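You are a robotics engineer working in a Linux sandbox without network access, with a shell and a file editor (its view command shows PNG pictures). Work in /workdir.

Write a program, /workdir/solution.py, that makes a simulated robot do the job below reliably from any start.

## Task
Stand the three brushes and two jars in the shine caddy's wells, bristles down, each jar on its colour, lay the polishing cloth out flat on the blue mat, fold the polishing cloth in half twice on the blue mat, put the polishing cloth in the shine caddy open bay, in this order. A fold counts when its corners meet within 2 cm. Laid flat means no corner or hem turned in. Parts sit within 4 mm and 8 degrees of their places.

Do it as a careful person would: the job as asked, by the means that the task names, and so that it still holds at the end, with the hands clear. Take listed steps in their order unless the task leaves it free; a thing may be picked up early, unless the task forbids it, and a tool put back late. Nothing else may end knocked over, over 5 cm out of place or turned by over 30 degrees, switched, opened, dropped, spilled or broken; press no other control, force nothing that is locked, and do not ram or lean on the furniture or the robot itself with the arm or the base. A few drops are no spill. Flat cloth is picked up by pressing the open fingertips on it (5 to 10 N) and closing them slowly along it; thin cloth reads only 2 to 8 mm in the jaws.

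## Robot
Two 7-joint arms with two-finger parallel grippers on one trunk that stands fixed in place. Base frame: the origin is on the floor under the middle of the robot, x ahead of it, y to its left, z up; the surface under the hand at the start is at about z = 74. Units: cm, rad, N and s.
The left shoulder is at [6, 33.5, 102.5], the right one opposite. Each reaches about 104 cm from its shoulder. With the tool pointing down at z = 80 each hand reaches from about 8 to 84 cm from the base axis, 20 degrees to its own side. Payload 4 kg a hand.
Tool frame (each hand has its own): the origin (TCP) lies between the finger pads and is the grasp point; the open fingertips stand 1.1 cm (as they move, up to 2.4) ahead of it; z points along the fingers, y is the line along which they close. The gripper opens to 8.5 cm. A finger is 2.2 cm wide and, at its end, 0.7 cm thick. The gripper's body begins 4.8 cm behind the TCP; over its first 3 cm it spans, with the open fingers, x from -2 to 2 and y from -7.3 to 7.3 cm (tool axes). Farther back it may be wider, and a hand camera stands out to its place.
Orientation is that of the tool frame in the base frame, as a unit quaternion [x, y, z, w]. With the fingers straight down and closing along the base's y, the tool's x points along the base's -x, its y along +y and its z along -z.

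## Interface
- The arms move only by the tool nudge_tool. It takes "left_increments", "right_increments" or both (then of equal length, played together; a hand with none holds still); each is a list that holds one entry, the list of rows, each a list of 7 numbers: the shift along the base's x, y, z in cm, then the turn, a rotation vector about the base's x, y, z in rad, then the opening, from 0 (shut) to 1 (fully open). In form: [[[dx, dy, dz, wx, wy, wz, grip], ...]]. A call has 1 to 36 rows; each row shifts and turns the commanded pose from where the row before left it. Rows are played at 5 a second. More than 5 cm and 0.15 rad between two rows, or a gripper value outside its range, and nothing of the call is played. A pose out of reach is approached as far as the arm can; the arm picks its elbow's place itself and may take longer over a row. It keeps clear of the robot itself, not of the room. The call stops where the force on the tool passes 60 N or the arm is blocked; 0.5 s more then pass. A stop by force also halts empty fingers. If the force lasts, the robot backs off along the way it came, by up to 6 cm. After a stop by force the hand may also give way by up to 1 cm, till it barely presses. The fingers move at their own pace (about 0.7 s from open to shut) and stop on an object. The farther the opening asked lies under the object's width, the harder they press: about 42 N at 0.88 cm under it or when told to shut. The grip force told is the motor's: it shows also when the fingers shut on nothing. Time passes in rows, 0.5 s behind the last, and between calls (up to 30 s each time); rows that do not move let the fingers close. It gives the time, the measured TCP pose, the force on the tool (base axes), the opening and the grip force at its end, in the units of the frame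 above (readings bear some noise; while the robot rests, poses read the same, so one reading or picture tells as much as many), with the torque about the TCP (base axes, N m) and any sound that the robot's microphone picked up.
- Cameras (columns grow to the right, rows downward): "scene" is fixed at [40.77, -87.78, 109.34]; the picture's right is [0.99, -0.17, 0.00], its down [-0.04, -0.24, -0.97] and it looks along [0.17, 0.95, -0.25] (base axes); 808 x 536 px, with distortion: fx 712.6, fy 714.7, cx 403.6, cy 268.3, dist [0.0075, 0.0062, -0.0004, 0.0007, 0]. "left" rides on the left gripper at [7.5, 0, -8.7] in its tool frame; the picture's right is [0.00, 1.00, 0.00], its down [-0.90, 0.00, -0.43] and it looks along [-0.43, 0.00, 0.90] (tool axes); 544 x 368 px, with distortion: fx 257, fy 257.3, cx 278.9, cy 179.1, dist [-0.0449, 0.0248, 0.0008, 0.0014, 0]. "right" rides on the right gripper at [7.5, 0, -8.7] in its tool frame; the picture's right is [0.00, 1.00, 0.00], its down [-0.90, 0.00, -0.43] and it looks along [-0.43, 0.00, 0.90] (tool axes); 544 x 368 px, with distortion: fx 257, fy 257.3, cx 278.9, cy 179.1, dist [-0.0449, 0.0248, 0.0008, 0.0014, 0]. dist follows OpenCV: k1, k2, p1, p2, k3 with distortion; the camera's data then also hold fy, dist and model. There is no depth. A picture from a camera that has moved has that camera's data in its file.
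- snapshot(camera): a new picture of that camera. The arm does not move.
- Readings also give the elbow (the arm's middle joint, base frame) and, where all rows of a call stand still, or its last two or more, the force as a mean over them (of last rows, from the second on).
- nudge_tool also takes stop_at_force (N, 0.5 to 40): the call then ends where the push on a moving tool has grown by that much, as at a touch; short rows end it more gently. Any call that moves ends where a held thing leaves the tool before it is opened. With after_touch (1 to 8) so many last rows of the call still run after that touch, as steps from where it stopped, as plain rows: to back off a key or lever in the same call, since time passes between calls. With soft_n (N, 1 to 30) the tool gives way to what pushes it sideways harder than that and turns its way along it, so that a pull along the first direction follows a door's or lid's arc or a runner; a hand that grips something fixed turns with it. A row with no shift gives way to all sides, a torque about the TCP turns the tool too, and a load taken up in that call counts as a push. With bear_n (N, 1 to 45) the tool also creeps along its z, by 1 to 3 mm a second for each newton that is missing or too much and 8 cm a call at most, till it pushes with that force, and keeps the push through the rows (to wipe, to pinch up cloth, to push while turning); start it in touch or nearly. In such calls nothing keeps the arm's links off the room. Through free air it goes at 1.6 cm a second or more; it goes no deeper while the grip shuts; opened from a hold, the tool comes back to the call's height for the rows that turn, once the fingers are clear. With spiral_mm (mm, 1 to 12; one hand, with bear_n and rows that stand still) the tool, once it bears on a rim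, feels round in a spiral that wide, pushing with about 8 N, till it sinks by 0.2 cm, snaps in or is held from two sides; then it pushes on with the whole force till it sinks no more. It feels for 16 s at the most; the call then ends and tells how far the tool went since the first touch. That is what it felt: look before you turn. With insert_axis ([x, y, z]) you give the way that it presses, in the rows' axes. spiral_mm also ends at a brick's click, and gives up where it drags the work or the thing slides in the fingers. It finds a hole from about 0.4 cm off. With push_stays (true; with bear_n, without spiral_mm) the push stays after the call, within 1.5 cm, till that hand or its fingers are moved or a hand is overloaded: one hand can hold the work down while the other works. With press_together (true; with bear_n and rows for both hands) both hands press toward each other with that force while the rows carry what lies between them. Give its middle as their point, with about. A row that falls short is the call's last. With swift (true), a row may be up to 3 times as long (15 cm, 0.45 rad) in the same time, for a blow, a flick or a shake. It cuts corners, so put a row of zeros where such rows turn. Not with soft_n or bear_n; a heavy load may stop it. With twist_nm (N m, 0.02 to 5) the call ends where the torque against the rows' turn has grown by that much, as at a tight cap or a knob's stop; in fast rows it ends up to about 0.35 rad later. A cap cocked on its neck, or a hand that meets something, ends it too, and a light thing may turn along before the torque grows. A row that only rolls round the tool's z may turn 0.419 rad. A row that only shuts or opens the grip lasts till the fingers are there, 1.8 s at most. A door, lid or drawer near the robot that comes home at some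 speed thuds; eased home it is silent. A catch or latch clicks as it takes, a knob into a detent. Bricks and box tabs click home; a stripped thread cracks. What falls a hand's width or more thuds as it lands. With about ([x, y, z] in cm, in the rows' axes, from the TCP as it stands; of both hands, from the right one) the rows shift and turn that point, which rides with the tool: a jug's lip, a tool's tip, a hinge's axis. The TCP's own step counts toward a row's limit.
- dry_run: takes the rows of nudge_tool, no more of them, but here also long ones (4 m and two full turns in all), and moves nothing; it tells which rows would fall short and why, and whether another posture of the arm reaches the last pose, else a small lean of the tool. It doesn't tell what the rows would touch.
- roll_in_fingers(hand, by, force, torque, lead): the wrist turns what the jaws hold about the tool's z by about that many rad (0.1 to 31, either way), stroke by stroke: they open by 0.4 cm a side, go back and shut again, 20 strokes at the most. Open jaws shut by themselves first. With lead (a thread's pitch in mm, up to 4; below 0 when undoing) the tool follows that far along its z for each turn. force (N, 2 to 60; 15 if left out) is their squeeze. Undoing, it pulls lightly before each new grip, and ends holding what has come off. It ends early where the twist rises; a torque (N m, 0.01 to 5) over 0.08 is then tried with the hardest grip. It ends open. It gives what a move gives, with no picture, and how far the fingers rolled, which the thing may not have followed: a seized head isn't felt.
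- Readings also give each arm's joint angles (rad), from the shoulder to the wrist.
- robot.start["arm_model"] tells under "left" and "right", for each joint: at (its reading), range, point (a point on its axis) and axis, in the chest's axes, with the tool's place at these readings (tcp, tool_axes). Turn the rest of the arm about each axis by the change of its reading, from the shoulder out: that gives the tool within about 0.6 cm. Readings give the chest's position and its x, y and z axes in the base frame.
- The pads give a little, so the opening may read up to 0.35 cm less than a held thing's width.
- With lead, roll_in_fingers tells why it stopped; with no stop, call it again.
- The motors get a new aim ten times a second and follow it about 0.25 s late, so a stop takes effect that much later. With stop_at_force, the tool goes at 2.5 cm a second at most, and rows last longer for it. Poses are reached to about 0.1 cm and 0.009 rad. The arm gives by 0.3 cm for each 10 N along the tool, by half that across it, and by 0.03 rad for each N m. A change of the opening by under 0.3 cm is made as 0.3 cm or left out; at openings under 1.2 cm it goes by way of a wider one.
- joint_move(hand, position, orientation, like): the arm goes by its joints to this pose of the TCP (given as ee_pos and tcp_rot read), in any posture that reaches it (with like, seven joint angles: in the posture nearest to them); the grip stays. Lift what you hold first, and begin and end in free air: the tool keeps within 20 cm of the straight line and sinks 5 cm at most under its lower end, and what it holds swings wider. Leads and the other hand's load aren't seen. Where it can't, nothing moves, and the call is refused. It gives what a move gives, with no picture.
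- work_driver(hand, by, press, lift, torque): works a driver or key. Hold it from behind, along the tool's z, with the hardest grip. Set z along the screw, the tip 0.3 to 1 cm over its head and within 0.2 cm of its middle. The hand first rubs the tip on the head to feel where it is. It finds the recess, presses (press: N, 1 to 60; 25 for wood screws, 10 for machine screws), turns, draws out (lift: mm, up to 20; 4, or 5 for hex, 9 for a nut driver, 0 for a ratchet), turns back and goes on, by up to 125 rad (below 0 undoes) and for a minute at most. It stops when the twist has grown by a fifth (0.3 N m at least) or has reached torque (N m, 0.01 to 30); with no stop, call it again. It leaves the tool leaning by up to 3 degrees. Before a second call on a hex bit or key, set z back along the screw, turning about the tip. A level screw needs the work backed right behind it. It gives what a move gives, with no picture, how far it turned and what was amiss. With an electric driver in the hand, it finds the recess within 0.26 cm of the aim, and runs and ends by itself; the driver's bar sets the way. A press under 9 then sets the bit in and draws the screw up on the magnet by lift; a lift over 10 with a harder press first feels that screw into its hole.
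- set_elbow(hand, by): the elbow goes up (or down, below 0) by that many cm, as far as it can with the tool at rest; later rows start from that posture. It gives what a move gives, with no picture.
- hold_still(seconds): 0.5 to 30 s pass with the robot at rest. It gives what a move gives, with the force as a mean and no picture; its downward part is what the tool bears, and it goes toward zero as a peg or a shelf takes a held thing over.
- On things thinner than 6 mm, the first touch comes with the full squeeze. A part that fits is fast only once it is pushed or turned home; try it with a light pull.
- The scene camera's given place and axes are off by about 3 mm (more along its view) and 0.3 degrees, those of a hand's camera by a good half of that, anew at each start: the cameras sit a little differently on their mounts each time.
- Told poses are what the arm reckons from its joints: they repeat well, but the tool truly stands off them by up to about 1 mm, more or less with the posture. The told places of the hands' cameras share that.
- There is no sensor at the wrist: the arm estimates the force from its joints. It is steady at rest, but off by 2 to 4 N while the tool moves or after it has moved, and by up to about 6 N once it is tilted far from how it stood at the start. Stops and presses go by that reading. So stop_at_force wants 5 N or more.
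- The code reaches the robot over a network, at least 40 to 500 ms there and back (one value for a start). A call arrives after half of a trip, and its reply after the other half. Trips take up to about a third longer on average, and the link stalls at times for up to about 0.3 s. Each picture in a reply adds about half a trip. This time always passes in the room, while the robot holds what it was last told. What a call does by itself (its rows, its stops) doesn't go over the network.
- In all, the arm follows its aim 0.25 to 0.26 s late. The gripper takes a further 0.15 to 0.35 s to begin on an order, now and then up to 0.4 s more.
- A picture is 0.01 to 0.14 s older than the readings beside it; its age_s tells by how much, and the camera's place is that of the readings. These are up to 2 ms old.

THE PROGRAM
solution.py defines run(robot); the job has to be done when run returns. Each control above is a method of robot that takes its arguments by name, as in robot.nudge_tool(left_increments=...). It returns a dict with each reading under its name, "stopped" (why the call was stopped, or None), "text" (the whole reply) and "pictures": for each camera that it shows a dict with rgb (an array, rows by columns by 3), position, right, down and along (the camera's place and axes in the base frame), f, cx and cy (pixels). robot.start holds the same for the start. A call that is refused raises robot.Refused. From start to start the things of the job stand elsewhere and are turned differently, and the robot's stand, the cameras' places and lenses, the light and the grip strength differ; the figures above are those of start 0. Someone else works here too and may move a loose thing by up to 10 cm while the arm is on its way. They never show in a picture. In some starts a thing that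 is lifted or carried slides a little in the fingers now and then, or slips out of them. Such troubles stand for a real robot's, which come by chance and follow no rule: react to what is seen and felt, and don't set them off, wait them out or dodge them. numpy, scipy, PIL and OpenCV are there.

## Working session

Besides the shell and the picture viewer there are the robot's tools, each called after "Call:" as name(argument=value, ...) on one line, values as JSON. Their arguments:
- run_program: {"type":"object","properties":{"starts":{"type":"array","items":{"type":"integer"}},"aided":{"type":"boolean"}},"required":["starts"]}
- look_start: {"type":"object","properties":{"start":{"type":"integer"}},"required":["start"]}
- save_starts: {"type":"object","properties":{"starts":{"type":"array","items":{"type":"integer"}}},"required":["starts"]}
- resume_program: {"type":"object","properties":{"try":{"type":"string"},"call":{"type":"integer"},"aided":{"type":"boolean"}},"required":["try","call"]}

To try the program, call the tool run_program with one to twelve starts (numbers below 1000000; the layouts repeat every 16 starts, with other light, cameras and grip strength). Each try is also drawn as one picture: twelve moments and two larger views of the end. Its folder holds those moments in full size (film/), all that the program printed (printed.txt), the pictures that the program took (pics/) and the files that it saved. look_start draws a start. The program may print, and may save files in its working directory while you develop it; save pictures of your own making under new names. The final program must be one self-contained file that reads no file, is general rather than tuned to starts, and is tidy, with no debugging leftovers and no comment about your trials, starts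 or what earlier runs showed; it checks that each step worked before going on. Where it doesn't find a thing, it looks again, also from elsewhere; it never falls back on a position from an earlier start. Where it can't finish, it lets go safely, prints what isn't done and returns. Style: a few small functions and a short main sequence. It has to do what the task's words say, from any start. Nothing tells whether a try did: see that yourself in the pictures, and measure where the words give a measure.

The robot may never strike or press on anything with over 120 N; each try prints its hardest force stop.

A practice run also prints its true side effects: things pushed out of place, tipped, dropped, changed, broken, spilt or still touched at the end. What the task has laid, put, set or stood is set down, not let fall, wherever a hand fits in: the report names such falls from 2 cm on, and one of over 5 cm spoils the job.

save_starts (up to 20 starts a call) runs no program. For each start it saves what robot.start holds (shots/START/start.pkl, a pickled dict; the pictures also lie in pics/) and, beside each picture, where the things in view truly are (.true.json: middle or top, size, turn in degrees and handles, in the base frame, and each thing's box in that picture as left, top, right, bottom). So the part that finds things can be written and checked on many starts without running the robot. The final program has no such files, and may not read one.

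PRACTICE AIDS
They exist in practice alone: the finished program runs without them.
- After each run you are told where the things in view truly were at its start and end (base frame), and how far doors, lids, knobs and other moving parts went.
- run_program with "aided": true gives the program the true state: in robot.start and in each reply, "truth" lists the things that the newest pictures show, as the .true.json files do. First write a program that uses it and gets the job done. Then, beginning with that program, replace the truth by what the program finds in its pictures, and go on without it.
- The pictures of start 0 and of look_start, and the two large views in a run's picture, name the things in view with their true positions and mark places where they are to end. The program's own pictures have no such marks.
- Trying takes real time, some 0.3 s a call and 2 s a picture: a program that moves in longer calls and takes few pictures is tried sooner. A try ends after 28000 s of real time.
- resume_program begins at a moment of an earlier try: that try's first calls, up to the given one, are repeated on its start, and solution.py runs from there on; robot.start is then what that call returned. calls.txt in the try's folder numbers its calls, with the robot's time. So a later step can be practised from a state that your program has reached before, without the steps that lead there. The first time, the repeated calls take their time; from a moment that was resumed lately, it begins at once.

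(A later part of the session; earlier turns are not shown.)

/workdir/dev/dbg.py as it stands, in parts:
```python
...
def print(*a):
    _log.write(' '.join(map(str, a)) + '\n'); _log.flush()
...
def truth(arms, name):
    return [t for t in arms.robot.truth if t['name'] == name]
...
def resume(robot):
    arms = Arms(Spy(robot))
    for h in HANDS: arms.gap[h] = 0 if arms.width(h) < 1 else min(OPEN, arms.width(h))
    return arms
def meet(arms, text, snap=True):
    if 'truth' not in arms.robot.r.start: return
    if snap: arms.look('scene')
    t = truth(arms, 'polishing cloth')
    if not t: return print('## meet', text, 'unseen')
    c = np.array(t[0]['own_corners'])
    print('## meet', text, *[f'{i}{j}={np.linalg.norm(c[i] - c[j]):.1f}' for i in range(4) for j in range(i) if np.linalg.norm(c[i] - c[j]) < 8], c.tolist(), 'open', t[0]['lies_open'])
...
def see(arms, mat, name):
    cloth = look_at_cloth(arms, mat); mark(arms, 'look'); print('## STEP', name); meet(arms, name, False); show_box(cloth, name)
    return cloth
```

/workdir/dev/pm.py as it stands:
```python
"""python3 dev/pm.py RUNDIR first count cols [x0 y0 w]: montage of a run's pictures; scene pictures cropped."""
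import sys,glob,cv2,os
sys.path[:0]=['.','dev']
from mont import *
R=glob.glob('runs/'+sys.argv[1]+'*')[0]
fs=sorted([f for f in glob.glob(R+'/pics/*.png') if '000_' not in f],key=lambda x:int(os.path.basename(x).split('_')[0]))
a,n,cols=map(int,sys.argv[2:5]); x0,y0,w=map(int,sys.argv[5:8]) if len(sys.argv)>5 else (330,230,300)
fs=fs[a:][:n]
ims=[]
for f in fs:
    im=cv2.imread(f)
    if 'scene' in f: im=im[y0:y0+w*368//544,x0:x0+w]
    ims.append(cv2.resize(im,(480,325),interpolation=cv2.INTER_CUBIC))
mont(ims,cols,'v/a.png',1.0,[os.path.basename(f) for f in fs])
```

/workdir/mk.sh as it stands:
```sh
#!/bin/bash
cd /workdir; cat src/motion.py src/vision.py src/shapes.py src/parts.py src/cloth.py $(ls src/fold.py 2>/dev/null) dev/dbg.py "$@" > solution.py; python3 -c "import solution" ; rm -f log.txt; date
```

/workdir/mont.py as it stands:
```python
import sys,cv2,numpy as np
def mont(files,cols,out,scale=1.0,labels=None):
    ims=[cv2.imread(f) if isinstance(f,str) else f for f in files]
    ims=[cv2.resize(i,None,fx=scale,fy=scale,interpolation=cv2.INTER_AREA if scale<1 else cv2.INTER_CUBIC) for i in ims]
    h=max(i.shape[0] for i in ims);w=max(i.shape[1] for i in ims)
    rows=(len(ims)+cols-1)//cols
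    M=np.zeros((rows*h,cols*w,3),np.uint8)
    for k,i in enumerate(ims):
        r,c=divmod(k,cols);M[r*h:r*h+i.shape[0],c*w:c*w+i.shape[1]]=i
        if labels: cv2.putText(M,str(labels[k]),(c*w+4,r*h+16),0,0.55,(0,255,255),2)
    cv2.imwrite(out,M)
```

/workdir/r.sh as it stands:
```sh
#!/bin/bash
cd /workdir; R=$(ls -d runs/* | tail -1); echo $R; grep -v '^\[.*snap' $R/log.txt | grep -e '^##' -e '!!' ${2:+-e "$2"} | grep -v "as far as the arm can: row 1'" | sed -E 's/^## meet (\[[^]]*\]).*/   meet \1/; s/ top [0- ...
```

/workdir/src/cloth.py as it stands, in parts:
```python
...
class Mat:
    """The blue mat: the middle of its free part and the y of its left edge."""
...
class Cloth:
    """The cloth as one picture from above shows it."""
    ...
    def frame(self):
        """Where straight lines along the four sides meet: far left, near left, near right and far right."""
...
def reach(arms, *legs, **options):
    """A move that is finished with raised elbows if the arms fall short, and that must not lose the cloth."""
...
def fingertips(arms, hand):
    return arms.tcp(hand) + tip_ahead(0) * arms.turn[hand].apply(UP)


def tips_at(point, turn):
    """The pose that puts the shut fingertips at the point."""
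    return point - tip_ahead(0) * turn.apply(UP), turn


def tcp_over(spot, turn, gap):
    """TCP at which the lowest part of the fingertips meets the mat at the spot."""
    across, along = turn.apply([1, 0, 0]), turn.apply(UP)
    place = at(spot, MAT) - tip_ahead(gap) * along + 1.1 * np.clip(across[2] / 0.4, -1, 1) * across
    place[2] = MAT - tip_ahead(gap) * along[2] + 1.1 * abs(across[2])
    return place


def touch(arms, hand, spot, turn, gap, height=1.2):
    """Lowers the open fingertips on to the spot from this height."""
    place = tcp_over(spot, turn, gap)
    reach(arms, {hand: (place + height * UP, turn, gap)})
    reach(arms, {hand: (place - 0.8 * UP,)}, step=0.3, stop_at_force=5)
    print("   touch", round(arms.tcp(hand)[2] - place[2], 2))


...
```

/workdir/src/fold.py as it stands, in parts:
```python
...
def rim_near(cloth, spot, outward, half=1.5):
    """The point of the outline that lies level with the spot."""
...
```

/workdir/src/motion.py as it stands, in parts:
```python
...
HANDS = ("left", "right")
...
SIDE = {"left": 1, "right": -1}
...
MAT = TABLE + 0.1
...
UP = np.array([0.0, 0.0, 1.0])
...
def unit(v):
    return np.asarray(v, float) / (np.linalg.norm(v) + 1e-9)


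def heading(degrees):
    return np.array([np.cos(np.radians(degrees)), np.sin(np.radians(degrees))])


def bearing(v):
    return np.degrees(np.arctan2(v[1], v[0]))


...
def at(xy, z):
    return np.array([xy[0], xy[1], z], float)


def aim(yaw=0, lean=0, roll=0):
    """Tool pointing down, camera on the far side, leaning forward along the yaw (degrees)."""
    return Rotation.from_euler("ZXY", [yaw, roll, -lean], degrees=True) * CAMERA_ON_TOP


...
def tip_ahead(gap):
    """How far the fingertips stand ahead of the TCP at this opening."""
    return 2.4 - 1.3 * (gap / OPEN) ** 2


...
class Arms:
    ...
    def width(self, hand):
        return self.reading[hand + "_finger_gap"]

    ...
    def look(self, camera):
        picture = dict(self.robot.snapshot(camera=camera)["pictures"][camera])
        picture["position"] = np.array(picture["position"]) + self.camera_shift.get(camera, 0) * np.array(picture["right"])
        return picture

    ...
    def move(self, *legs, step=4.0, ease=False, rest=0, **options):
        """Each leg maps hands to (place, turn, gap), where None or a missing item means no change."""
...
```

```bash
cd /workdir; cat src/fold.py; echo ------; cat dev/e30.py; echo -----; cat dev/e31.py; echo; cat dev/t_edge.py; cat dev/u5.py
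```

```text
# ---------------------------------------------------------------- folding the cloth and putting it away

def show_box(cloth, what):
    frame = cloth.frame()
    sides = np.linalg.norm(frame - np.roll(frame, -1, 0), axis=1)
    print("## box", what, frame.mean(0).round(1), sides.round(1), cloth.distance(frame).round(1), np.round(sorted(cv2.minAreaRect(cloth.outline.astype(np.float32))[1]), 1), round(area(cloth.outline)))


def fold_lengthwise(arms, mat, cloth):
    """Lifts the flat cloth by the middles of its short edges and lays it down doubled, the crease on the right."""
    far_left, near_left, near_right, far_right = cloth.frame()
    far, near = (far_left + far_right) / 2, (near_left + near_right) / 2
    along = unit(far - near)
    reach(arms, {"left": park("left", mat)})
    for hand, spot, lean in (("right", near + 0.9 * along, 25), ("left", far - 2.4 * along, 38)):
        turn = aim(bearing(along), lean)
        over = tcp_over(spot, turn, 3.2)
        arms.raise_elbows([hand])
        reach(arms, {hand: (over + [-2, 5 * SIDE[hand], 10], turn, 3.2)}, {hand: (over + 3 * UP,)})
        if not any(pinch(arms, hand, spot, turn, 3.2, press, least=0.145) for press in (0.25, 0.4)):
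            raise Failed("the cloth's edge could not be pinched")
        if hand == "right":
            reach(arms, {hand: tips_at(fingertips(arms, hand) + 0.5 * UP, aim(0, 25, 25))})
    span = held_span(arms)

    def line(aside, height):
        return pair(mat.above(-0.7, aside, height), span, aim(0, 40), aim(0, 25, 25), 0)

    reach(arms, line(0, 14), step=2)
    reach(arms, line(9, 14), ease=True, rest=4, step=1.5)
    meet(arms, "hang1")
    reach(arms, line(8, 11.5), line(4, 9.6), line(-1.5, 4.6), line(-4.5, 2.2), line(-6, 1.3), step=1.5)
    arms.move({hand: (None, None, 2.5) for hand in HANDS}, rest=1)
    reach(arms, {hand: (arms.place[hand] + [0, -1, 4],) for hand in HANDS},
          {hand: (arms.place[hand] + [-4, 12 * SIDE[hand], 12],) for hand in HANDS})


def rim_near(cloth, spot, outward, half=1.5):
    """The point of the outline that lies level with the spot."""
    depth, aside = ((cloth.rims - spot) @ axes_of([0, 0, 0, bearing(outward)]).T).T
    depth = depth[(np.abs(aside) < half) & (np.abs(depth) < 3)]
    if not len(depth):
        raise Failed("the cloth's edge is not where it was")
    return spot + np.median(depth) * outward


def look_at_hems(arms, mat, hem, inward):
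    """Where the doubled cloth's outline passes the spot, and how far inside it the upper layer's hem shows."""
    turn = aim(bearing(inward), 38)
    reach(arms, {"left": (tcp_over(hem - 3 * inward, turn, 6) + 5 * UP, turn, 7)})
    picture = arms.look("left")
    cloth, along, depths = Cloth(picture, mat, MAT + 0.2), heading(bearing(inward) + 90), np.arange(-0.5, 3, 0.05)
    rim = np.array([rim_near(cloth, hem + aside * along, -inward, 0.3) for aside in np.linspace(-2, 2, 21)])
    grid = rim[:, None] + depths[:, None] * inward
    shade = np.log(sample(picture, np.dstack([grid, 0 * grid[..., 0] + MAT + 0.25]))[..., 1] + 10.0)
    steps = cv2.dilate(np.roll(shade, -2, 1) - np.roll(shade, 2, 1), np.ones((1, 3))).mean(0) * ((depths > 0.28) & (depths < 2.8))
    print("## hand hems", (rim.mean(0) - hem).round(2), depths[steps.argmax()].round(2), steps.max().round(3), np.median(steps).round(3))
    return rim.mean(0), depths[steps.argmax()] * (steps.max() > np.median(steps) + 0.03)


def pinch_layers(arms, hand, edge, inward, lean, depth, meanwhile):
    """Raises a ridge at the very edge of the cloth, then pinches it farther in; True if the fingers hold it."""
    turn = aim(bearing(inward), lean)
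    reach(arms, {hand: (tcp_over(edge, turn, 3.4) + 4 * UP, turn, 3.4)})
    touch(arms, hand, edge, turn, 3.4, 2)
    place = arms.place[hand]
    arms.move({hand: (place - 0.25 * UP,)}, {hand: (None, None, 1.3)}, {hand: ()}, {hand: (place + 0.25 * UP,), **meanwhile},
              {hand: ()}, {hand: (place + at(depth * inward, 0.25),)}, {hand: (None, None, 0)}, rest=1, step=0.6)
    print("## w", hand[0], arms.width(hand))
    if not holds_cloth(arms, hand, 0.145):
        arms.move({hand: (place, None, 4)}, {hand: (place + 3 * UP,)}, rest=1)
    return holds_cloth(arms, hand)


def take_both_hems(arms, mat, hem, crease):
    """The right hand draws the upper layer back a little, so that the left one gets hold of the lower layer too."""
    inward = unit(crease - hem)
    turn = aim(bearing(-inward), 45)
    reach(arms, {"right": (tcp_over(crease, turn, 3.4) + 5 * UP, turn, 3.4)})
    touch(arms, "right", crease - 3 * inward, turn, 3.4, 2)
    pulled = np.zeros(2)
    for _ in range(7):
        hem, strip = look_at_hems(arms, mat, hem, inward)
        if strip > 0.42:
            break
        pulled += 0.45 * inward
        reach(arms, {"right": (arms.place["right"] + at(0.45 * inward, 0),)}, step=0.3, rest=1)
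    depth = 0.5 + max(strip - np.linalg.norm(pulled), 0.2)
    if not pinch_layers(arms, "left", hem + 0.15 * inward, inward, 28, depth, {"right": (arms.place["right"] + at(-pulled, 0.2),)}):
        raise Failed("the hems could not be pinched")
    reach(arms, {"right": (arms.place["right"] + 2 * UP,)}, {"right": (arms.place["right"] + at(3 * inward, 6),)})


def lay_packet(arms, place, yaw, path):
    """Lets the cloth hang from the crease held and draws it along a path of (ahead, height, tilt) to the place."""
    span = held_span(arms)

    def pose(ahead, height, least):
        poses = [facing(place + at(ahead * heading(yaw), height), span, tilt, 32, yaw + 90) for tilt in range(least, 56)]
        return next((pose for pose in poses if all(reaches(hand, *pose[hand]) for hand in HANDS)), poses[-1])

    start = (fingertips(arms, "left") + fingertips(arms, "right")) / 2
    reach(arms, facing(at(start + [6 * (start[0] < 63), 0, 0], place[2] + 19.5), span, 15, 32), step=2)
    reach(arms, pose(*path[0]), ease=True, rest=4, step=2)
    meet(arms, "hang")
    reach(arms, *[pose(*point) for point in path[1:]], step=1.5)
    meet(arms, f"laid{path[-1][2]}")


def leave_packet(arms):
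    arms.move({hand: (None, None, 2.6) for hand in HANDS}, rest=1)
    reach(arms, {hand: (arms.place[hand] - 4 * arms.turn[hand].apply(UP) + UP,) for hand in HANDS},
          {hand: (arms.place[hand] + [-4, 6 * SIDE[hand], 14],) for hand in HANDS})


def fold_crosswise(arms, mat, cloth):
    """Lifts the doubled cloth by its middle line and lays it down in four, the new crease towards the robot."""
    frame = cloth.frame()
    leftward = heading(bearing(frame[0] + frame[3] - frame[1] - frame[2]) + 90)
    hem, crease = (rim_near(cloth, frame.mean(0) + 6.4 * side * leftward, side * leftward) for side in (1, -1))
    arms.raise_elbows()
    take_both_hems(arms, mat, hem, crease)
    crease = rim_near(Cloth(arms.look("right"), mat, MAT + 0.4), crease, -leftward)
    if not any(pinch_layers(arms, "right", crease + inset * leftward, leftward, 38, 0.4, {}) for inset in (0.3, 0.6, 0.9)):
        raise Failed("the crease could not be pinched")
    meet(arms, "took2")
    for t in TILTS:
        lay_packet(arms, mat.above(-13.5, 0, 0), 0, [(24, 19.5, 30), (24, 16.3, 30), (18, 14.3, 30), (13, 11.8, 30),
                                                     (5.5, 5.8, max(t, 22)), (2, 2.8, t), (0, 1.3 + t / 50, t)])
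    leave_packet(arms)


INTO_BAY = [(15, 19.5, 15), (15, 15.5, 15), (11.5, 12.8, 20), (5, 5.8, 20), (1.8, 2.7, 10), (0, 1.5, 8)]
TILTS = [25]


def take_crease(arms, hand, crease, inward, turn):
    """Pins all layers with one fingertip and sweeps their crease up against it with the other."""
    touch(arms, hand, crease + 0.5 * inward, turn, 3, 3)
    place = arms.place[hand] - 0.2 * UP
    arms.move(*[{hand: (place + at((3 - gap) / 2 * inward, 0), None, gap)} for gap in np.linspace(3, 1.4, 4)],
              {hand: (place + at(1.25 * inward, 0), None, 0)}, rest=2)
    print("## w", hand[0], arms.width(hand))
    reach(arms, {hand: (arms.place[hand] + 0.5 * UP,)})


def take_packet(arms, mat, cloth):
    """Takes the folded cloth by the two ends of its near crease."""
    near_left, near_right = cloth.frame()[1:3]
    leftward = unit(near_left - near_right)
    inward = heading(bearing(leftward) - 90)
    spots = {"left": near_left - 1.3 * leftward, "right": near_right + 1.3 * leftward}
    turns = {hand: aim(bearing(-SIDE[hand] * leftward), 30, 6 * SIDE[hand]) for hand in HANDS}
    reach(arms, {hand: (tcp_over(spots[hand], turns[hand], 6) + at(3 * SIDE[hand] * leftward, 5), turns[hand], 6) for hand in HANDS})
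    arms.raise_elbows()
    for hand in HANDS:
        take_crease(arms, hand, rim_near(Cloth(arms.look(hand), mat, MAT + 0.7), spots[hand], -inward), inward, turns[hand])
------
EDGE = 48.7
def fold_lengthwise(arms, mat, cloth):
    far_left, near_left, near_right, far_right = cloth.frame()
    far, near = (far_left + far_right) / 2, (near_left + near_right) / 2
    along = unit(far - near)
    reach(arms, {"left": park("left", mat)})
    for hand, spot, lean in (("right", near + 0.9 * along, 25), ("left", far - 2.4 * along, 38)):
        turn = aim(bearing(along), lean)
        over = tcp_over(spot, turn, GAP)
        arms.raise_elbows([hand])
        reach(arms, {hand: (over + [-2, 5 * SIDE[hand], 10], turn, GAP)}, {hand: (over + 3 * UP,)})
        if not any(pinch(arms, hand, spot, turn, GAP, press, least=0.145) for press in (0.25, 0.4)):
            raise Failed("the cloth's edge could not be pinched")
        if hand == "right":
            reach(arms, {hand: tips_at(fingertips(arms, hand) + 0.5 * UP, aim(0, 25, 25))})
    span = held_span(arms)
    def line(aside, height, ahead=-0.7):
        return pair(mat.above(ahead, aside, height), span, aim(0, 40), aim(0, 25, 25), 0)
    reach(arms, line(0, 14), step=2)
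    reach(arms, line(9, 14), ease=True, rest=4, step=1.5)
    meet(arms, "hang1")
    reach(arms, line(8, 11.5), line(4, 9.6), line(-1.5, 4.6), line(-4.5, 2.2), line(-6, 1.3), step=1.5)
    meet(arms, "laid1")
    reach(arms, line(-6.5, 1.3, EDGE - 2.5 + 2.2 + span / 2 - mat.middle[0]), step=1, rest=1)
    meet(arms, "slid")
    arms.move({hand: (None, None, 2.5) for hand in HANDS}, rest=1)
    reach(arms, {hand: (arms.place[hand] + [0, -1, 4],) for hand in HANDS},
          {hand: (arms.place[hand] + [-4, 12 * SIDE[hand], 12],) for hand in HANDS})
GAP = 2.2
def flat_grip(x, y, height, tilt, gap=None):
    return {"right": (*tips_at(np.array([x, y, MAT + height]), aim(90, 10, -tilt)), gap)}
def take_by_faces(arms, y):
    reach(arms, flat_grip(EDGE - 5, y, 12, 50, 7.5), flat_grip(EDGE - 5, y, -1.8, 76), flat_grip(EDGE + 1.0, y, -1.8, 76), step=2)
    arms.look('right'); arms.look('left')
    reach(arms, flat_grip(EDGE + 1.0, y, 0.3, 76), flat_grip(EDGE + 0.2, y, 0.5, 76, 4), flat_grip(EDGE - 0.2, y, 0.9, 76, 2.2), rest=2, step=1)
    arms.look('right'); arms.look('left')
    reach(arms, flat_grip(EDGE - 0.2, y, 0.6, 76, 0), rest=2)
    print('## w', arms.width('right'), arms.force('right'))
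    meet(arms, 'gripped')
def run(robot):
    arms = resume(robot)
    mat = Mat([70.8, 3.0], 21.0)
    centre_cameras(arms, mat)
    cloth = see(arms, mat, 'start')
    fold_lengthwise(arms, mat, cloth)
    cloth = see(arms, mat, 'f1')
    y = cloth.frame()[1:3, 1].mean()
    reach(arms, {'left': ([54, y + 16, 90], aim(-75, 35), OPEN)})
    take_by_faces(arms, y)
    x0 = 55
    reach(arms, flat_grip(51, y, 6, 58), flat_grip(56, y, 20, 30), flat_grip(x0 - 1, y, 33.5, 10), step=2, rest=4)
    meet(arms, 'hang2')
    reach(arms, flat_grip(x0 - 1, y, 30.5, 10), flat_grip(x0 + 3, y, 29, 5), flat_grip(x0 + 17.5, y, 15, 5), step=1.5, rest=1)
    meet(arms, 'half'); arms.look('left')
    reach(arms, flat_grip(x0 + 15, y, 12.5, 12), flat_grip(x0 + 10, y, 9.5, 30), flat_grip(x0 + 5.5, y, 5.5, 50), step=1.2, rest=1)
    meet(arms, 'back'); arms.look('left')
    reach(arms, flat_grip(x0 + 2.3, y, 1.8, 58), step=1, rest=1)
    meet(arms, 'down'); arms.look('left')
    arms.move({'right': (None, None, 1.4)}, rest=1)
    reach(arms, flat_grip(x0 - 2, y, 2.8, 58), step=1)
    reach(arms, flat_grip(x0 - 4, y, 12, 40))
    meet(arms, 'free'); arms.look('left')
    cloth = see(arms, mat, 'f2')
-----
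EDGE = 48.7
LEANS = {'left': 48, 'right': 22}
def flat(x, ys, height, tilt, gap=None, hands=HANDS):
    return {hand: (*tips_at(np.array([x - 0.4 * (hand == 'left'), ys[hand], MAT + height]), aim(-90 * SIDE[hand], LEANS[hand], tilt * SIDE[hand])), gap) for hand in hands}
def take_by_faces(arms, ys):
    wide = {hand: ys[hand] + 3 * SIDE[hand] for hand in HANDS}
    reach(arms, flat(EDGE + 7, wide, 16, 40, 7.5), flat(EDGE + 1, wide, 8, 70), flat(EDGE - 1.5, wide, 5, 76), flat(EDGE - 1.5, wide, -0.3, 76), flat(EDGE + 0.3, ys, -0.3, 76), step=2)
    arms.look('right'); arms.look('left')
    reach(arms, flat(EDGE + 0.3, ys, 1.3, 76), flat(EDGE - 0.1, ys, 3.0, 76), flat(EDGE - 0.2, ys, 2.5, 76, 5), flat(EDGE - 0.5, ys, 2.0, 76, 2.2), rest=2, step=1)
    reach(arms, flat(EDGE + 0.2, ys, 2.1, 76), rest=1, step=0.5)
    arms.look('right'); arms.look('left')
    reach(arms, flat(EDGE, ys, 1.3, 76, 0), rest=2)
    print('## w', arms.width('left'), arms.width('right'), arms.force('left'), arms.force('right'))
    meet(arms, 'gripped')
def slide(arms, over):
    meet(arms, 'laid')
    c = np.array(truth(arms, 'polishing cloth')[0]['own_corners'])
    shift = EDGE - over - np.sort(c[:, 0])[:2].mean()
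    reach(arms, {hand: (arms.place[hand] + [shift, -0.5, 0],) for hand in HANDS}, step=1, rest=1)
    arms.move({hand: (None, None, 2.5) for hand in HANDS}, rest=1)
    reach(arms, {hand: (arms.place[hand] + [0, -1, 4],) for hand in HANDS},
          {hand: (arms.place[hand] + [-4, 12 * SIDE[hand], 12],) for hand in HANDS})
def run(robot):
    arms = resume(robot)
    mat = Mat([70.8, 3.0], 21.0)
    arms.camera_shift = {'left': 0.08, 'right': 0.02}
    slide(arms, 2.5)
    cloth = see(arms, mat, 'f1')
    f = cloth.frame()
    ys = {'left': f[1, 1] - 1.9, 'right': f[2, 1] + 1.3}
    take_by_faces(arms, ys)
    x0 = 55
    reach(arms, flat(51, ys, 6, 58), flat(56, ys, 20, 30), flat(x0 - 1, ys, 33.5, 10), step=2, rest=4)
    meet(arms, 'hang2')
    reach(arms, flat(x0 - 1, ys, 30.5, 10), flat(x0 + 3, ys, 29, 5), flat(x0 + 17.5, ys, 15, 5), step=1.5, rest=1)
    meet(arms, 'half'); arms.look('left')
    reach(arms, flat(x0 + 15, ys, 12.5, 12), flat(x0 + 10, ys, 9.5, 30), flat(x0 + 5.5, ys, 5.5, 45), step=1.2, rest=1)
    meet(arms, 'back'); arms.look('left')
    reach(arms, flat(x0 + 1.8, ys, 2.0, 50), step=1, rest=1)
    meet(arms, 'down'); arms.look('left')
    arms.move({hand: (None, None, 1.4) for hand in HANDS}, rest=1)
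    reach(arms, flat(x0 - 2, ys, 3.5, 50), step=1)
    reach(arms, flat(x0 - 4, ys, 12, 30))
    meet(arms, 'free')
    cloth = see(arms, mat, 'f2')

import sys,glob,os,cv2,numpy as np
sys.path[:0]=['.','dev']
exec(open('src/motion.py').read()+open('src/vision.py').read())
from load import *; from mont import *
ims=[];names=[]
for R in sorted(glob.glob('runs/066*'))+sorted(glob.glob('runs/063*')):
    f=sorted([x for x in glob.glob(R+'/pics/*left.png') if '000_' not in x],key=lambda x:int(os.path.basename(x).split('_')[0]))[0]
    p=load(f); P=Plan(p,74,(40,-8),(58,22),0.1)
    m=blue(P.rgb); xm=P.xy[0,np.argmax(m.mean(0)>0.4),0]
    s=np.log(cv2.GaussianBlur(P.rgb,(0,0),1).astype(float)+10); d=np.linalg.norm(np.median(s[:,3:]-s[:,:-3],0),axis=1); x=P.xy[0,:-3,0]+0.15
    d2=d*(x<xm-1)*(x>43)
    print(R[5:],xm.round(1),x[d2.argmax()].round(1),d2.max().round(2))
    ims.append(np.ascontiguousarray(P.rgb[...,::-1])); names.append(R[14:])
mont(ims,8,'v/a.png',0.9,names)
def close_up(arms, mat, cloth):
    corner = cloth.frame()[0]
    turn = aim(-20, 30)
    reach(arms, {'left': (at(corner - [4, -1], MAT + 6), turn, OPEN)}, rest=1)
    print('## hand stack'); arms.look('left')
def run(robot):
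    arms = Arms(Spy(robot))
    key = int(abs(robot.start['left_ee_pos'][0]) * 100 + 0.5)
    DEEP[0] = key % 2 == 0
    TILTS[:] = np.roll([10, 22, 35], key // 2 % 3).tolist()
    LIMIT[0] = 520
    print('## deep', DEEP[0], TILTS)
    arms.turn_cameras_up()
    arms.move({'right': ([50, -38, 102], aim(30, 30))})
    try:
        mat = find_mat(arms)
        print('## mat', mat.middle, mat.left)
        centre_cameras(arms, mat)
        try:
            cloth = spread(arms, mat)
        except Failed:
            cloth = look_at_cloth(arms, mat)
            if flaw(cloth) > 1.8: raise
        fold_lengthwise(arms, mat, cloth)
        cloth = see(arms, mat, 'f1')
        fold_crosswise(arms, mat, cloth)
        cloth = see(arms, mat, 'f2')
        close_up(arms, mat, cloth)
        take_packet(arms, mat, cloth)
        lay_packet(arms, mat.above(-13.5, 0, 0), 0, INTO_BAY)
        leave_packet(arms)
        cloth = see(arms, mat, 'moved')
        close_up(arms, mat, cloth)
    except Failed as trouble:
        print('## FAILED', trouble)
```

```bash
cd /workdir; grep -v snap runs/071_start11/log.txt | cut -c1-260 | sed -n 1,80p
```

```text
[1] t=225.8/21 l p=[45.35, 8.44, 109.7] a=[-90, 48, 10] f=[0.8, -0.5, -0.7] gap=0.24 e=[29, 60, 125] q=[-0.8, 1.0, -1.9, 1.8, 0.7, 0.9, 0.6] r p=[45.61, -3.52, 110.33] a=[90, 22, -10] f=[0.7, -1.8, 0.1] gap=0.2 e=[13, -29, 144] q=[0.6, 0.2, 0.1, 1.6, 2.8, -1.1
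[2] t=229.8/33 l p=[61.47, 8.4, 96.66] a=[-90, 48, 5] f=[0.8, 0.0, 0.4] gap=0.24 e=[40, 56, 113] q=[-0.6, 1.3, -1.6, 1.4, 0.8, 1.0, 0.9] r p=[61.86, -3.5, 97.27] a=[90, 22, -5] f=[0.1, -0.5, 0.4] gap=0.2 e=[30, -23, 135] q=[0.4, 0.7, 0.2, 1.2, 2.6, -1.1, -1.7]
## meet comb 21=0.2 30=0.5 [[47.6, 9.5, 68.5], [61.5, 7.7, 96.7], [61.6, 7.7, 96.5], [47.9, 9.1, 68.5]] open 0.24
[4] t=232.3/41 l p=[71.07, 8.4, 91.14] a=[-90, 48, 5] f=[0.4, 0.9, 0.1] gap=0.24 e=[44, 50, 108] q=[-0.4, 1.5, -1.6, 1.0, 0.8, 1.1, 1.1] r p=[71.41, -3.51, 91.76] a=[90, 22, -5] f=[-0.1, -0.6, 0.6] gap=0.2 e=[39, -22, 127] q=[0.3, 1.0, 0.2, 0.8, 2.6, -1.2, -1.
## meet half 21=0.3 30=0.3 [[48.8, 8.9, 75.1], [71.0, 7.7, 91.2], [71.2, 7.7, 91.0], [48.8, 8.7, 74.9]] open 0.36
[7] t=238.4/65 l p=[48.96, 9.47, 77.08] a=[-90, 48, 50] f=[2.9, 1.7, 0.3] gap=0.24 e=[30, 64, 87] q=[-0.9, 2.0, -1.3, 2.3, 2.8, 0.7, 0.2] r p=[48.95, -2.49, 77.42] a=[90, 22, -50] f=[0.7, -2.1, 0.5] gap=0.2 e=[41, -22, 123] q=[0.3, 1.1, -0.6, 2.4, 2.8, 1.3, -1
## meet down 10=2.0 20=2.1 21=0.2 30=0.2 31=2.2 32=2.3 [[48.8, 8.9, 75.0], [49.1, 8.8, 77.0], [49.3, 8.8, 77.0], [48.8, 8.8, 74.8]] open 0.26
[9] t=240.2/71 l p=[48.97, 9.47, 77.08] a=[-90, 48, 50] f=[2.8, 1.8, 0.4] gap=1.44 e=[30, 64, 87] q=[-0.9, 2.0, -1.3, 2.3, 2.8, 0.7, 0.2] r p=[48.96, -2.49, 77.43] a=[90, 22, -50] f=[0.7, -1.8, 0.3] gap=1.4 e=[41, -22, 123] q=[0.3, 1.1, -0.6, 2.4, 2.8, 1.3, -1
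[10] t=241.6/74 l p=[45.45, 9.45, 78.68] a=[-90, 48, 50] f=[0.5, -0.1, 2.0] gap=1.44 e=[30, 63, 86] q=[-0.9, 2.0, -1.3, 2.5, 2.8, 0.9, 0.2] r p=[45.4, -2.51, 78.99] a=[90, 22, -50] f=[1.7, -1.3, -1.0] gap=1.4 e=[40, -20, 123] q=[0.4, 1.1, -0.6, 2.5, 2.7, 1.4, 
[11] t=243.9/76 l p=[48.56, 14.48, 89.52] a=[-90, 48, 25] f=[0.3, 0.6, 0.2] gap=1.44 e=[27, 56, 130] q=[-0.8, 0.9, -1.0, 2.2, 2.1, -0.2, -0.2] r p=[48.73, -7.46, 90.12] a=[90, 22, -25] f=[0.9, -0.3, -0.9] gap=1.4 e=[21, -30, 141] q=[0.3, 0.4, -0.2, 2.1, 2.3, -
[12] t=245.6/77 l p=[48.48, 26.45, 101.99] a=[-90, 48, 25] f=[1.1, 1.9, 0.3] gap=1.44 e=[15, 49, 140] q=[-1.0, 0.5, -0.8, 1.9, 2.4, -1.0, -0.6] r p=[48.69, -19.51, 101.98] a=[90, 22, -25] f=[0.6, -0.4, -1.3] gap=1.4 e=[10, -33, 144] q=[0.1, 0.1, 0.1, 2.0, 2.5,
## untwist left [-1.025, 0.469, -0.778, 1.944, 2.381, -0.951, -0.579]
[13] t=254.2/82
## untwist right [0.138, 0.087, 0.082, 2.033, 2.519, -0.658, -1.114]
[14] t=265.2/88
[15] t=266.4/89 r p=[49.96, -27.04, 101.98] a=[30, 30, 0] f=[-0.2, -0.9, -1.6] gap=8.48 e=[9, -37, 144] q=[-0.7, 0.1, -0.7, 2.0, -0.3, 0.6, 0.8]
[16] t=268.6/90 l p=[58.7, 7.41, 110.15] a=[-20, 30, 0] f=[-0.1, 1.2, -1.0] gap=8.52 e=[19, 31, 142] q=[0.2, 0.3, -0.4, 1.4, 0.3, 0.9, -0.3]
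## look {} [[48.7, 8.9, 74.8], [49.0, 9.3, 74.8], [49.4, 9.5, 74.9], [48.8, 8.9, 74.5]] open 0.26 top 76.1 edges [0.5 0.5 0.9 0.3]
## STEP f2
## meet f2 10=0.5 20=0.9 21=0.5 30=0.3 31=0.5 32=0.9 [[48.7, 8.9, 74.8], [49.0, 9.3, 74.8], [49.4, 9.5, 74.9], [48.8, 8.9, 74.5]] open 0.26
## box f2 [57.  3.] [16.4 13.1 16.1 12.8] [0.3 0.4 0.2 0.2] [13.3 16.4] 212
[19] t=271.1/93 l p=[68.55, 2.92, 80.82] a=[0, 15, 0] f=[2.2, 0.2, -1.4] gap=7.04 e=[38, 20, 126] q=[0.4, 1.0, -0.2, 1.1, 0.4, 0.9, -0.7] r p=[49.96, -27.04, 101.98] a=[30, 30, 0] f=[0.3, -0.9, -0.2] gap=8.48 e=[9, -37, 144] q=[-0.7, 0.1, -0.7, 2.0, -0.3, 0.6,
[20] t=272.0/94 l p=[68.55, 2.92, 77.03] a=[0, 15, 0] f=[1.4, 0.3, -0.8] gap=7.04 e=[39, 19, 124] q=[0.4, 1.0, -0.2, 1.1, 0.4, 0.8, -0.8]
[21] t=273.8/95 STOP l p=[68.53, 2.88, 75.99] a=[0, 15, 0] f=[0.2, 0.6, 0.8] gap=7.04 e=[40, 19, 123] q=[0.4, 1.1, -0.2, 1.1, 0.4, 0.8, -0.8]
   touch 0.14
[22] t=275.8/98 l p=[64.2, 2.94, 76.26] a=[0, 15, 0] f=[3.4, 0.3, -0.6] gap=7.04 e=[37, 18, 126] q=[0.5, 1.0, -0.2, 1.3, 0.4, 0.7, -0.8]
[23] t=276.9/100 l p=[65.17, 2.87, 84.27] a=[0, 15, 0] f=[0.6, -0.3, -1.3] gap=7.04 e=[36, 20, 130] q=[0.4, 0.9, -0.2, 1.2, 0.4, 0.8, -0.8]
[24] t=277.7/101 r p=[49.96, -27.03, 101.97] a=[30, 30, 0] f=[-0.1, -1.2, -0.4] gap=8.48 e=[9, -37, 144] q=[-0.7, 0.1, -0.7, 2.0, -0.3, 0.6, 0.8]
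[25] t=279.6/102 l p=[58.68, 7.55, 110.11] a=[-20, 30, 0] f=[0.2, 0.4, -0.3] gap=8.52 e=[19, 31, 142] q=[0.2, 0.3, -0.4, 1.5, 0.3, 0.9, -0.3]
## look {} [[48.4, 8.8, 74.8], [48.6, 9.2, 74.8], [48.9, 9.4, 74.9], [48.5, 8.8, 74.5]] open 0.25 top 76.2 edges [0.4 0.4 0.8 0.3]
## STEP pushed
## meet pushed 10=0.4 20=0.8 21=0.4 30=0.3 31=0.5 32=0.8 [[48.4, 8.8, 74.8], [48.6, 9.2, 74.8], [48.9, 9.4, 74.9], [48.5, 8.8, 74.5]] open 0.25
## box pushed [56.7  3. ] [15.7 13.2 16.1 12.9] [0.3 0.3 0.3 0.3] [13.4 16.1] 209
[28] t=285.2/107 l p=[48.96, 12.34, 84.02] a=[-91, 47, 65] f=[2.0, 2.9, 1.9] gap=7.52 e=[41, 50, 118] q=[-0.4, 1.2, -0.4, 2.5, 0.8, -1.2, 1.9] r p=[49.66, -6.31, 85.68] a=[89, 23, -61] f=[0.9, -2.1, -2.0] gap=7.48 e=[36, -20, 129] q=[0.4, 0.9, -0.3, 2.5, -0.3,
   !! ['right hand out of reach, approached as far as the arm can: row 19 (row 19: joint 4 at its end (1 is at the shoulder); sh']
[29] t=286.6/107
   !! ['left hand out of reach, approached as far as the arm can: row 1']
[30] t=287.4/108
   !! ['right hand out of reach, approached as far as the arm can: row 1']
[31] t=289.4/109 l p=[47.01, 9.45, 74.21] a=[-89, 49, 76] f=[1.6, 1.7, 2.4] gap=7.52 e=[47, 40, 102] q=[-0.2, 1.6, -0.2, 2.3, 0.9, -1.7, 2.1] r p=[46.78, -3.3, 74.24] a=[91, 21, -76] f=[1.6, -1.4, -1.2] gap=7.48 e=[37, -4, 105] q=[0.8, 1.5, -0.2, 2.3, -0.5, -2
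[34] t=292.1/114 l p=[46.24, 9.37, 76.51] a=[-89, 49, 76] f=[0.6, 0.6, 1.1] gap=2.24 e=[47, 40, 103] q=[-0.2, 1.6, -0.2, 2.4, 0.9, -1.7, 2.1] r p=[45.99, -3.34, 76.57] a=[91, 21, -76] f=[1.8, -1.3, -1.4] gap=2.24 e=[32, 0, 108] q=[0.9, 1.4, -0.1, 2.4, -0.6, -2
[35] t=293.3/117 l p=[46.92, 9.47, 76.62] a=[-89, 49, 76] f=[0.8, 0.3, -0.1] gap=2.24 e=[47, 40, 104] q=[-0.2, 1.5, -0.2, 2.4, 0.9, -1.7, 2.1] r p=[46.7, -3.33, 76.72] a=[91, 21, -76] f=[1.2, -2.2, -2.0] gap=2.24 e=[31, 0, 108] q=[0.9, 1.4, -0.0, 2.4, -0.6, -1
[38] t=294.6/123 l p=[46.76, 9.43, 75.83] a=[-89, 49, 76] f=[1.2, 0.8, 2.1] gap=0.0 e=[47, 40, 103] q=[-0.2, 1.6, -0.2, 2.3, 0.9, -1.7, 2.1] r p=[46.51, -3.35, 75.83] a=[91, 21, -76] f=[2.1, -1.5, -1.6] gap=0.16 e=[30, 1, 107] q=[1.0, 1.5, 0.0, 2.4, -0.6, -1.9
```

```bash
cd /workdir; cat > dev/e33.py <<'EOF'
EDGE = 48.7
LEANS = {'left': 48, 'right': 22}
def flat(x, ys, height, tilt, gap=None, hands=HANDS, leans=None):
    leans = leans or LEANS
    return {hand: (*tips_at(np.array([x - 0.4 * (hand == 'left') * (leans is LEANS), ys[hand], MAT + height]), aim(-90 * SIDE[hand], leans[hand], tilt * SIDE[hand])), gap) for hand in hands}
MAT_ = Mat([70.8, 3.0], 21.0)
def scoop(arms, hand, crease, inward, turn, gap, depth):
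    touch(arms, hand, crease + (depth - gap / 2) * inward, turn, gap, 3)
    place = arms.place[hand] - 0.15 * UP
    along = turn.apply(UP)
    arms.move(*[{hand: (place + at((gap - g) / 2 * inward, 0) + (tip_ahead(gap) - tip_ahead(g)) * along, None, g)} for g in np.linspace(gap, 1.4, 6)],
              {hand: (place + at((gap / 2 - 0.25) * inward, 0), None, 0)}, rest=2)
    print("## w", hand[0], arms.width(hand))
    reach(arms, {hand: (arms.place[hand] + 0.5 * UP,)})
def transfer(arms, mat, cloth, gap, depth, name):
    near_left, near_right = cloth.frame()[1:3]
    leftward = unit(near_left - near_right)
    inward = heading(bearing(leftward) - 90)
    spots = {"left": near_left - 1.2 * leftward, "right": near_right + 1.2 * leftward}
    turns = {hand: aim(bearing(-SIDE[hand] * leftward), 30, 7 * SIDE[hand]) for hand in HANDS}
    reach(arms, {hand: (tcp_over(spots[hand], turns[hand], 6) + at(3 * SIDE[hand] * leftward, 5), turns[hand], 6) for hand in HANDS})
    for hand in HANDS:
        scoop(arms, hand, rim_near(Cloth(arms.look(hand), mat, MAT + 0.7), spots[hand], -inward), inward, turns[hand], gap, depth)
    meet(arms, 'scooped')
    ys = {hand: fingertips(arms, hand)[1] for hand in HANDS}
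    L = {'left': 30, 'right': 30}
    x = fingertips(arms, 'left')[0]
    x0 = 55
    reach(arms, flat(x + 3, ys, 8, 15, leans=L), flat(x0 + 15, ys, 17.5, 15, leans=L), step=2, rest=4)
    meet(arms, 'hang3')
    reach(arms, *[flat(x0 + a, ys, h, t, leans=L) for a, h, t in ((15, 13.5, 15), (12, 11.5, 20), (6, 5.8, 30), (2.5, 1.9, 40))], step=1.2, rest=1)
    meet(arms, 'down3')
    arms.move({hand: (None, None, 1.8) for hand in HANDS}, rest=1)
    reach(arms, flat(x0 - 0.5, ys, 3.5, 40, leans=L), step=1)
    reach(arms, flat(x0, {hand: ys[hand] + 5 * SIDE[hand] for hand in HANDS}, 14, 15, leans=L))
    return see(arms, mat, name)
def run(robot):
    arms = resume(robot)
    mat = MAT_
    arms.camera_shift = {'left': 0.08, 'right': 0.02}
    ys = {hand: fingertips(arms, hand)[1] for hand in HANDS}
    reach(arms, flat(48.5, ys, 7, 60), flat(48.3, ys, 15.5, 40), step=1.5, rest=2)
    meet(arms, 'half'); arms.look('left'); arms.look('right')
    c = np.array(truth(arms, 'polishing cloth')[0]['own_corners']); c = c[np.argsort(c[:, 2])]
    X = c[:2, 0].mean(); dy = c[:2, 1].mean() - c[2:, 1].mean()
    ys = {hand: ys[hand] + dy for hand in HANDS}
    reach(arms, flat(X - 15, ys, 12.5, 30), flat(X - 10, ys, 9.5, 15), flat(X - 5.5, ys, 5.5, 0), flat(X - 1.6, ys, 2.0, -5), step=1.2, rest=1)
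    meet(arms, 'down')
    arms.move({hand: (None, None, 2.0) for hand in HANDS}, rest=1)
    reach(arms, flat(X + 1, ys, 2.4, -5), step=1)
    meet(arms, 'open')
    reach(arms, flat(X, {hand: ys[hand] + 5 * SIDE[hand] for hand in HANDS}, 14, 10))
    cloth = see(arms, mat, 'f2')
    cloth = transfer(arms, mat, cloth, 4, 2.8, 'moved')
    cloth = transfer(arms, mat, cloth, 4, 2.8, 'moved')
EOF
./mk.sh dev/e33.py
```

```text
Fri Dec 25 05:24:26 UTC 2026
```

Call:
resume_program(try="070_start11", call=125, aided=true)

```text
start 11: the program ran to its end; ended at 335 s after 63 calls; force stops 0; side effects: none; picture: runs/072_start11/film.png
truly, at the start (base frame, cm): black cream jar middle [65.2, -23.6, 76.9], turned 0.0 degrees; brown cream jar middle [57.4, -23.6, 76.9], turned 0.0 degrees; dauber brush middle [71.8, -23.3, 78.7], turned -90.0 degrees; dauber brush middle [71.8, -31.3, 78.7], turned -90.0 degrees; shine brush middle [61.2, -31.3, 76.8], turned 0.0 degrees; polishing cloth middle [78.1, -6.7, 76.0], its own corners [[73.6, 1.4, 74.2], [69.3, -7.6, 74.5], [84.9, -9.7, 74.2], [84.1, 0.9, 74.3]], 24% lying open; blue mat top [70.8, 3.0, 74.1], turned -90.0 degrees; shine caddy open bay top [64.3, -27.3, 74.8], turned 0.0 degrees; navy cream jar middle [57.3, 26.3, 76.1], turned -90.0 degrees; thumb nut middle [55.8, -41.2, 74.7], turned -90.0 degrees; suede brush middle [68.3, 26.3, 76.0], turned -2.0 degrees; spacer middle [55.8, -46.8, 75.7], turned -90.0 degrees; thumb nut middle [62.0, -41.2, 74.7], turned -90.0 degrees; spacer middle [62.0, -46.8, 75.7], turned -90.0 degrees; sole brush middle [56.3, -56.5, 76.0], turned -88.0 degrees; thumb nut middle [68.2, -41.2, 74.7], turned -90.0 degrees
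truly, at the end (base frame, cm): black cream jar middle [65.2, -23.6, 76.9], turned 0.0 degrees; brown cream jar middle [57.4, -23.6, 76.9], turned 0.0 degrees; dauber brush middle [71.8, -23.3, 78.7], turned -90.0 degrees; dauber brush middle [71.8, -31.3, 78.7], turned -90.0 degrees; shine brush middle [61.2, -31.3, 76.8], turned 0.0 degrees; polishing cloth middle [62.2, 3.0, 75.0], its own corners [[70.3, 6.3, 74.2], [69.7, 9.0, 75.1], [70.9, 8.4, 74.5], [71.5, 6.2, 74.2]], 25% lying open; blue mat top [70.8, 3.0, 74.1], turned -90.0 degrees; shine caddy open bay top [64.3, -27.3, 74.8], turned 0.0 degrees; thumb nut middle [55.8, -41.2, 74.7], turned -90.0 degrees; thumb nut middle [62.0, -41.2, 74.7], turned -90.0 degrees; spacer middle [55.8, -46.8, 75.7], turned -90.0 degrees; spacer middle [62.0, -46.8, 75.7], turned -90.0 degrees; thumb nut middle [68.2, -41.2, 74.7], turned -90.0 degrees; shine caddy middle [71.0, -27.3, 75.4], turned 0.0 degrees; spacer middle [68.2, -46.8, 75.7], turned -90.0 degrees; navy cream jar middle [57.3, 26.3, 76.1], turned -90.0 degrees
truly, parts that move: brown carton back top flap turns from 90 (shut) to 0 (open) degrees: 0 at the start, 0 to 0 on the way, 0 at the end; brown carton right wall turns from 90 (shut) to 0 (open) degrees: 2 at the start, 2 to 2 on the way, 2 at the end; brown carton back bottom flap turns from 90 (shut) to 0 (open) degrees: 0 at the start, 0 to 0 on the way, 0 at the end; brown carton back wall turns from 90 (shut) to 0 (open) degrees: 178 at the start, 178 to 178 on the way, 178 at the end; brown carton right top flap turns from 90 (shut) to 0 (open) degrees: -0 at the start, -0 to -0 on the way, -0 at the end
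```

```bash
cd /workdir; ./r.sh 40; python3 dev/pm.py 072 -24 24 5 200 150 500
```

```text
runs/072_start11
## meet half 21=0.1 30=0.4 [[72.5, 8.5, 74.2], [47.0, 7.6, 90.8], [47.1, 7.7, 90.8], [72.3, 8.3, 74.5]] open 0.39
## meet down 10=4.1 20=3.8 21=0.3 30=0.2 31=3.9 32=3.6 [[72.5, 8.5, 74.2], [70.6, 8.3, 77.8], [70.7, 8.4, 77.5], [72.5, 8.4, 74.4]] open 0.25
## meet open 10=1.5 20=1.4 21=0.3 30=0.2 31=1.4 32=1.3 [[72.5, 8.5, 74.2], [72.8, 8.9, 75.6], [73.0, 8.9, 75.4], [72.4, 8.4, 74.4]] open 0.26
## untwist left [-0.298, 0.923, -0.113, 0.834, 2.375, -1.494, -1.164]
## untwist right [0.072, 0.78, 0.119, 0.859, 2.662, -1.356, -1.464]
## look {} [[72.5, 8.5, 74.2], [72.8, 8.9, 75.6], [73.0, 8.9, 75.4], [72.4, 8.4, 74.4]] open 0.26 edges [1.5 0.3 1.3 0.2]
## STEP f2
## meet f2 10=1.5 20=1.4 21=0.3 30=0.2 31=1.4 32=1.3 [[72.5, 8.5, 74.2], [72.8, 8.9, 75.6], [73.0, 8.9, 75.4], [72.4, 8.4, 74.4]] open 0.26
## box f2 [65.2  2.6] [16.4 13.1 16.2 13. ] [0.2 0.4 0.1 0.8] [13.3 16.4] 212
## w l 0.48
## w r 0.4
## meet scooped 10=1.5 20=1.2 21=0.6 30=0.2 31=1.3 32=1.1 [[72.6, 8.5, 74.2], [72.4, 9.2, 75.5], [72.8, 9.3, 75.1], [72.5, 8.5, 74.4]] open 0.2
## meet hang3 10=4.9 20=3.3 21=2.1 30=2.2 31=3.7 32=1.7 [[69.2, 6.6, 76.3], [71.8, 9.6, 79.2], [70.0, 9.2, 78.1], [68.7, 8.1, 77.9]] open 0.07
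## meet down3 10=2.8 20=2.6 21=0.4 30=1.4 31=1.4 32=1.3 [[69.5, 6.5, 74.2], [69.7, 9.2, 74.8], [69.8, 9.1, 74.4], [69.5, 7.9, 74.2]] open 0.21
## look {} [[69.5, 6.5, 74.2], [69.6, 9.3, 74.8], [69.8, 9.0, 74.5], [69.5, 7.9, 74.2]] open 0.24 edges [2.9 0.5 1.2 1.4]
## STEP moved
## meet moved 10=2.9 20=2.5 21=0.5 30=1.4 31=1.5 32=1.2 [[69.5, 6.5, 74.2], [69.6, 9.3, 74.8], [69.8, 9.0, 74.5], [69.5, 7.9, 74.2]] open 0.24
## box moved [62.1  2.7] [15.6 12.9 15.8 13.3] [0.3 0.5 0.8 0.7] [13.6 16. ] 203
## w l 0.4
## w r 0.44
## meet scooped 10=2.9 20=2.4 21=1.0 30=1.2 31=1.8 32=1.3 [[69.6, 6.5, 74.2], [69.3, 9.2, 75.1], [70.1, 8.8, 74.7], [69.6, 7.7, 74.2]] open 0.21
## meet hang3 10=4.8 20=3.0 21=2.0 30=0.6 31=4.4 32=2.6 [[69.8, 6.5, 76.4], [71.9, 9.1, 79.9], [71.5, 8.2, 78.2], [70.2, 6.5, 76.8]] open 0.06
## meet down3 10=3.0 20=2.2 21=1.4 30=1.2 31=3.5 32=2.3 [[70.3, 6.3, 74.2], [69.7, 9.1, 75.0], [70.9, 8.4, 74.6], [71.5, 6.2, 74.2]] open 0.23
## look {} [[70.3, 6.3, 74.2], [69.7, 9.0, 75.1], [70.9, 8.4, 74.5], [71.5, 6.2, 74.2]] open 0.25 edges [2.9 1.5 2.3 1.2]
## STEP moved
## meet moved 10=2.9 20=2.2 21=1.5 30=1.2 31=3.4 32=2.3 [[70.3, 6.3, 74.2], [69.7, 9.0, 75.1], [70.9, 8.4, 74.5], [71.5, 6.2, 74.2]] open 0.25
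## box moved [62.6  2.8] [17.  12.6 15.  14.1] [1.2 0.7 0.8 1.1] [14.  16.8] 207
```

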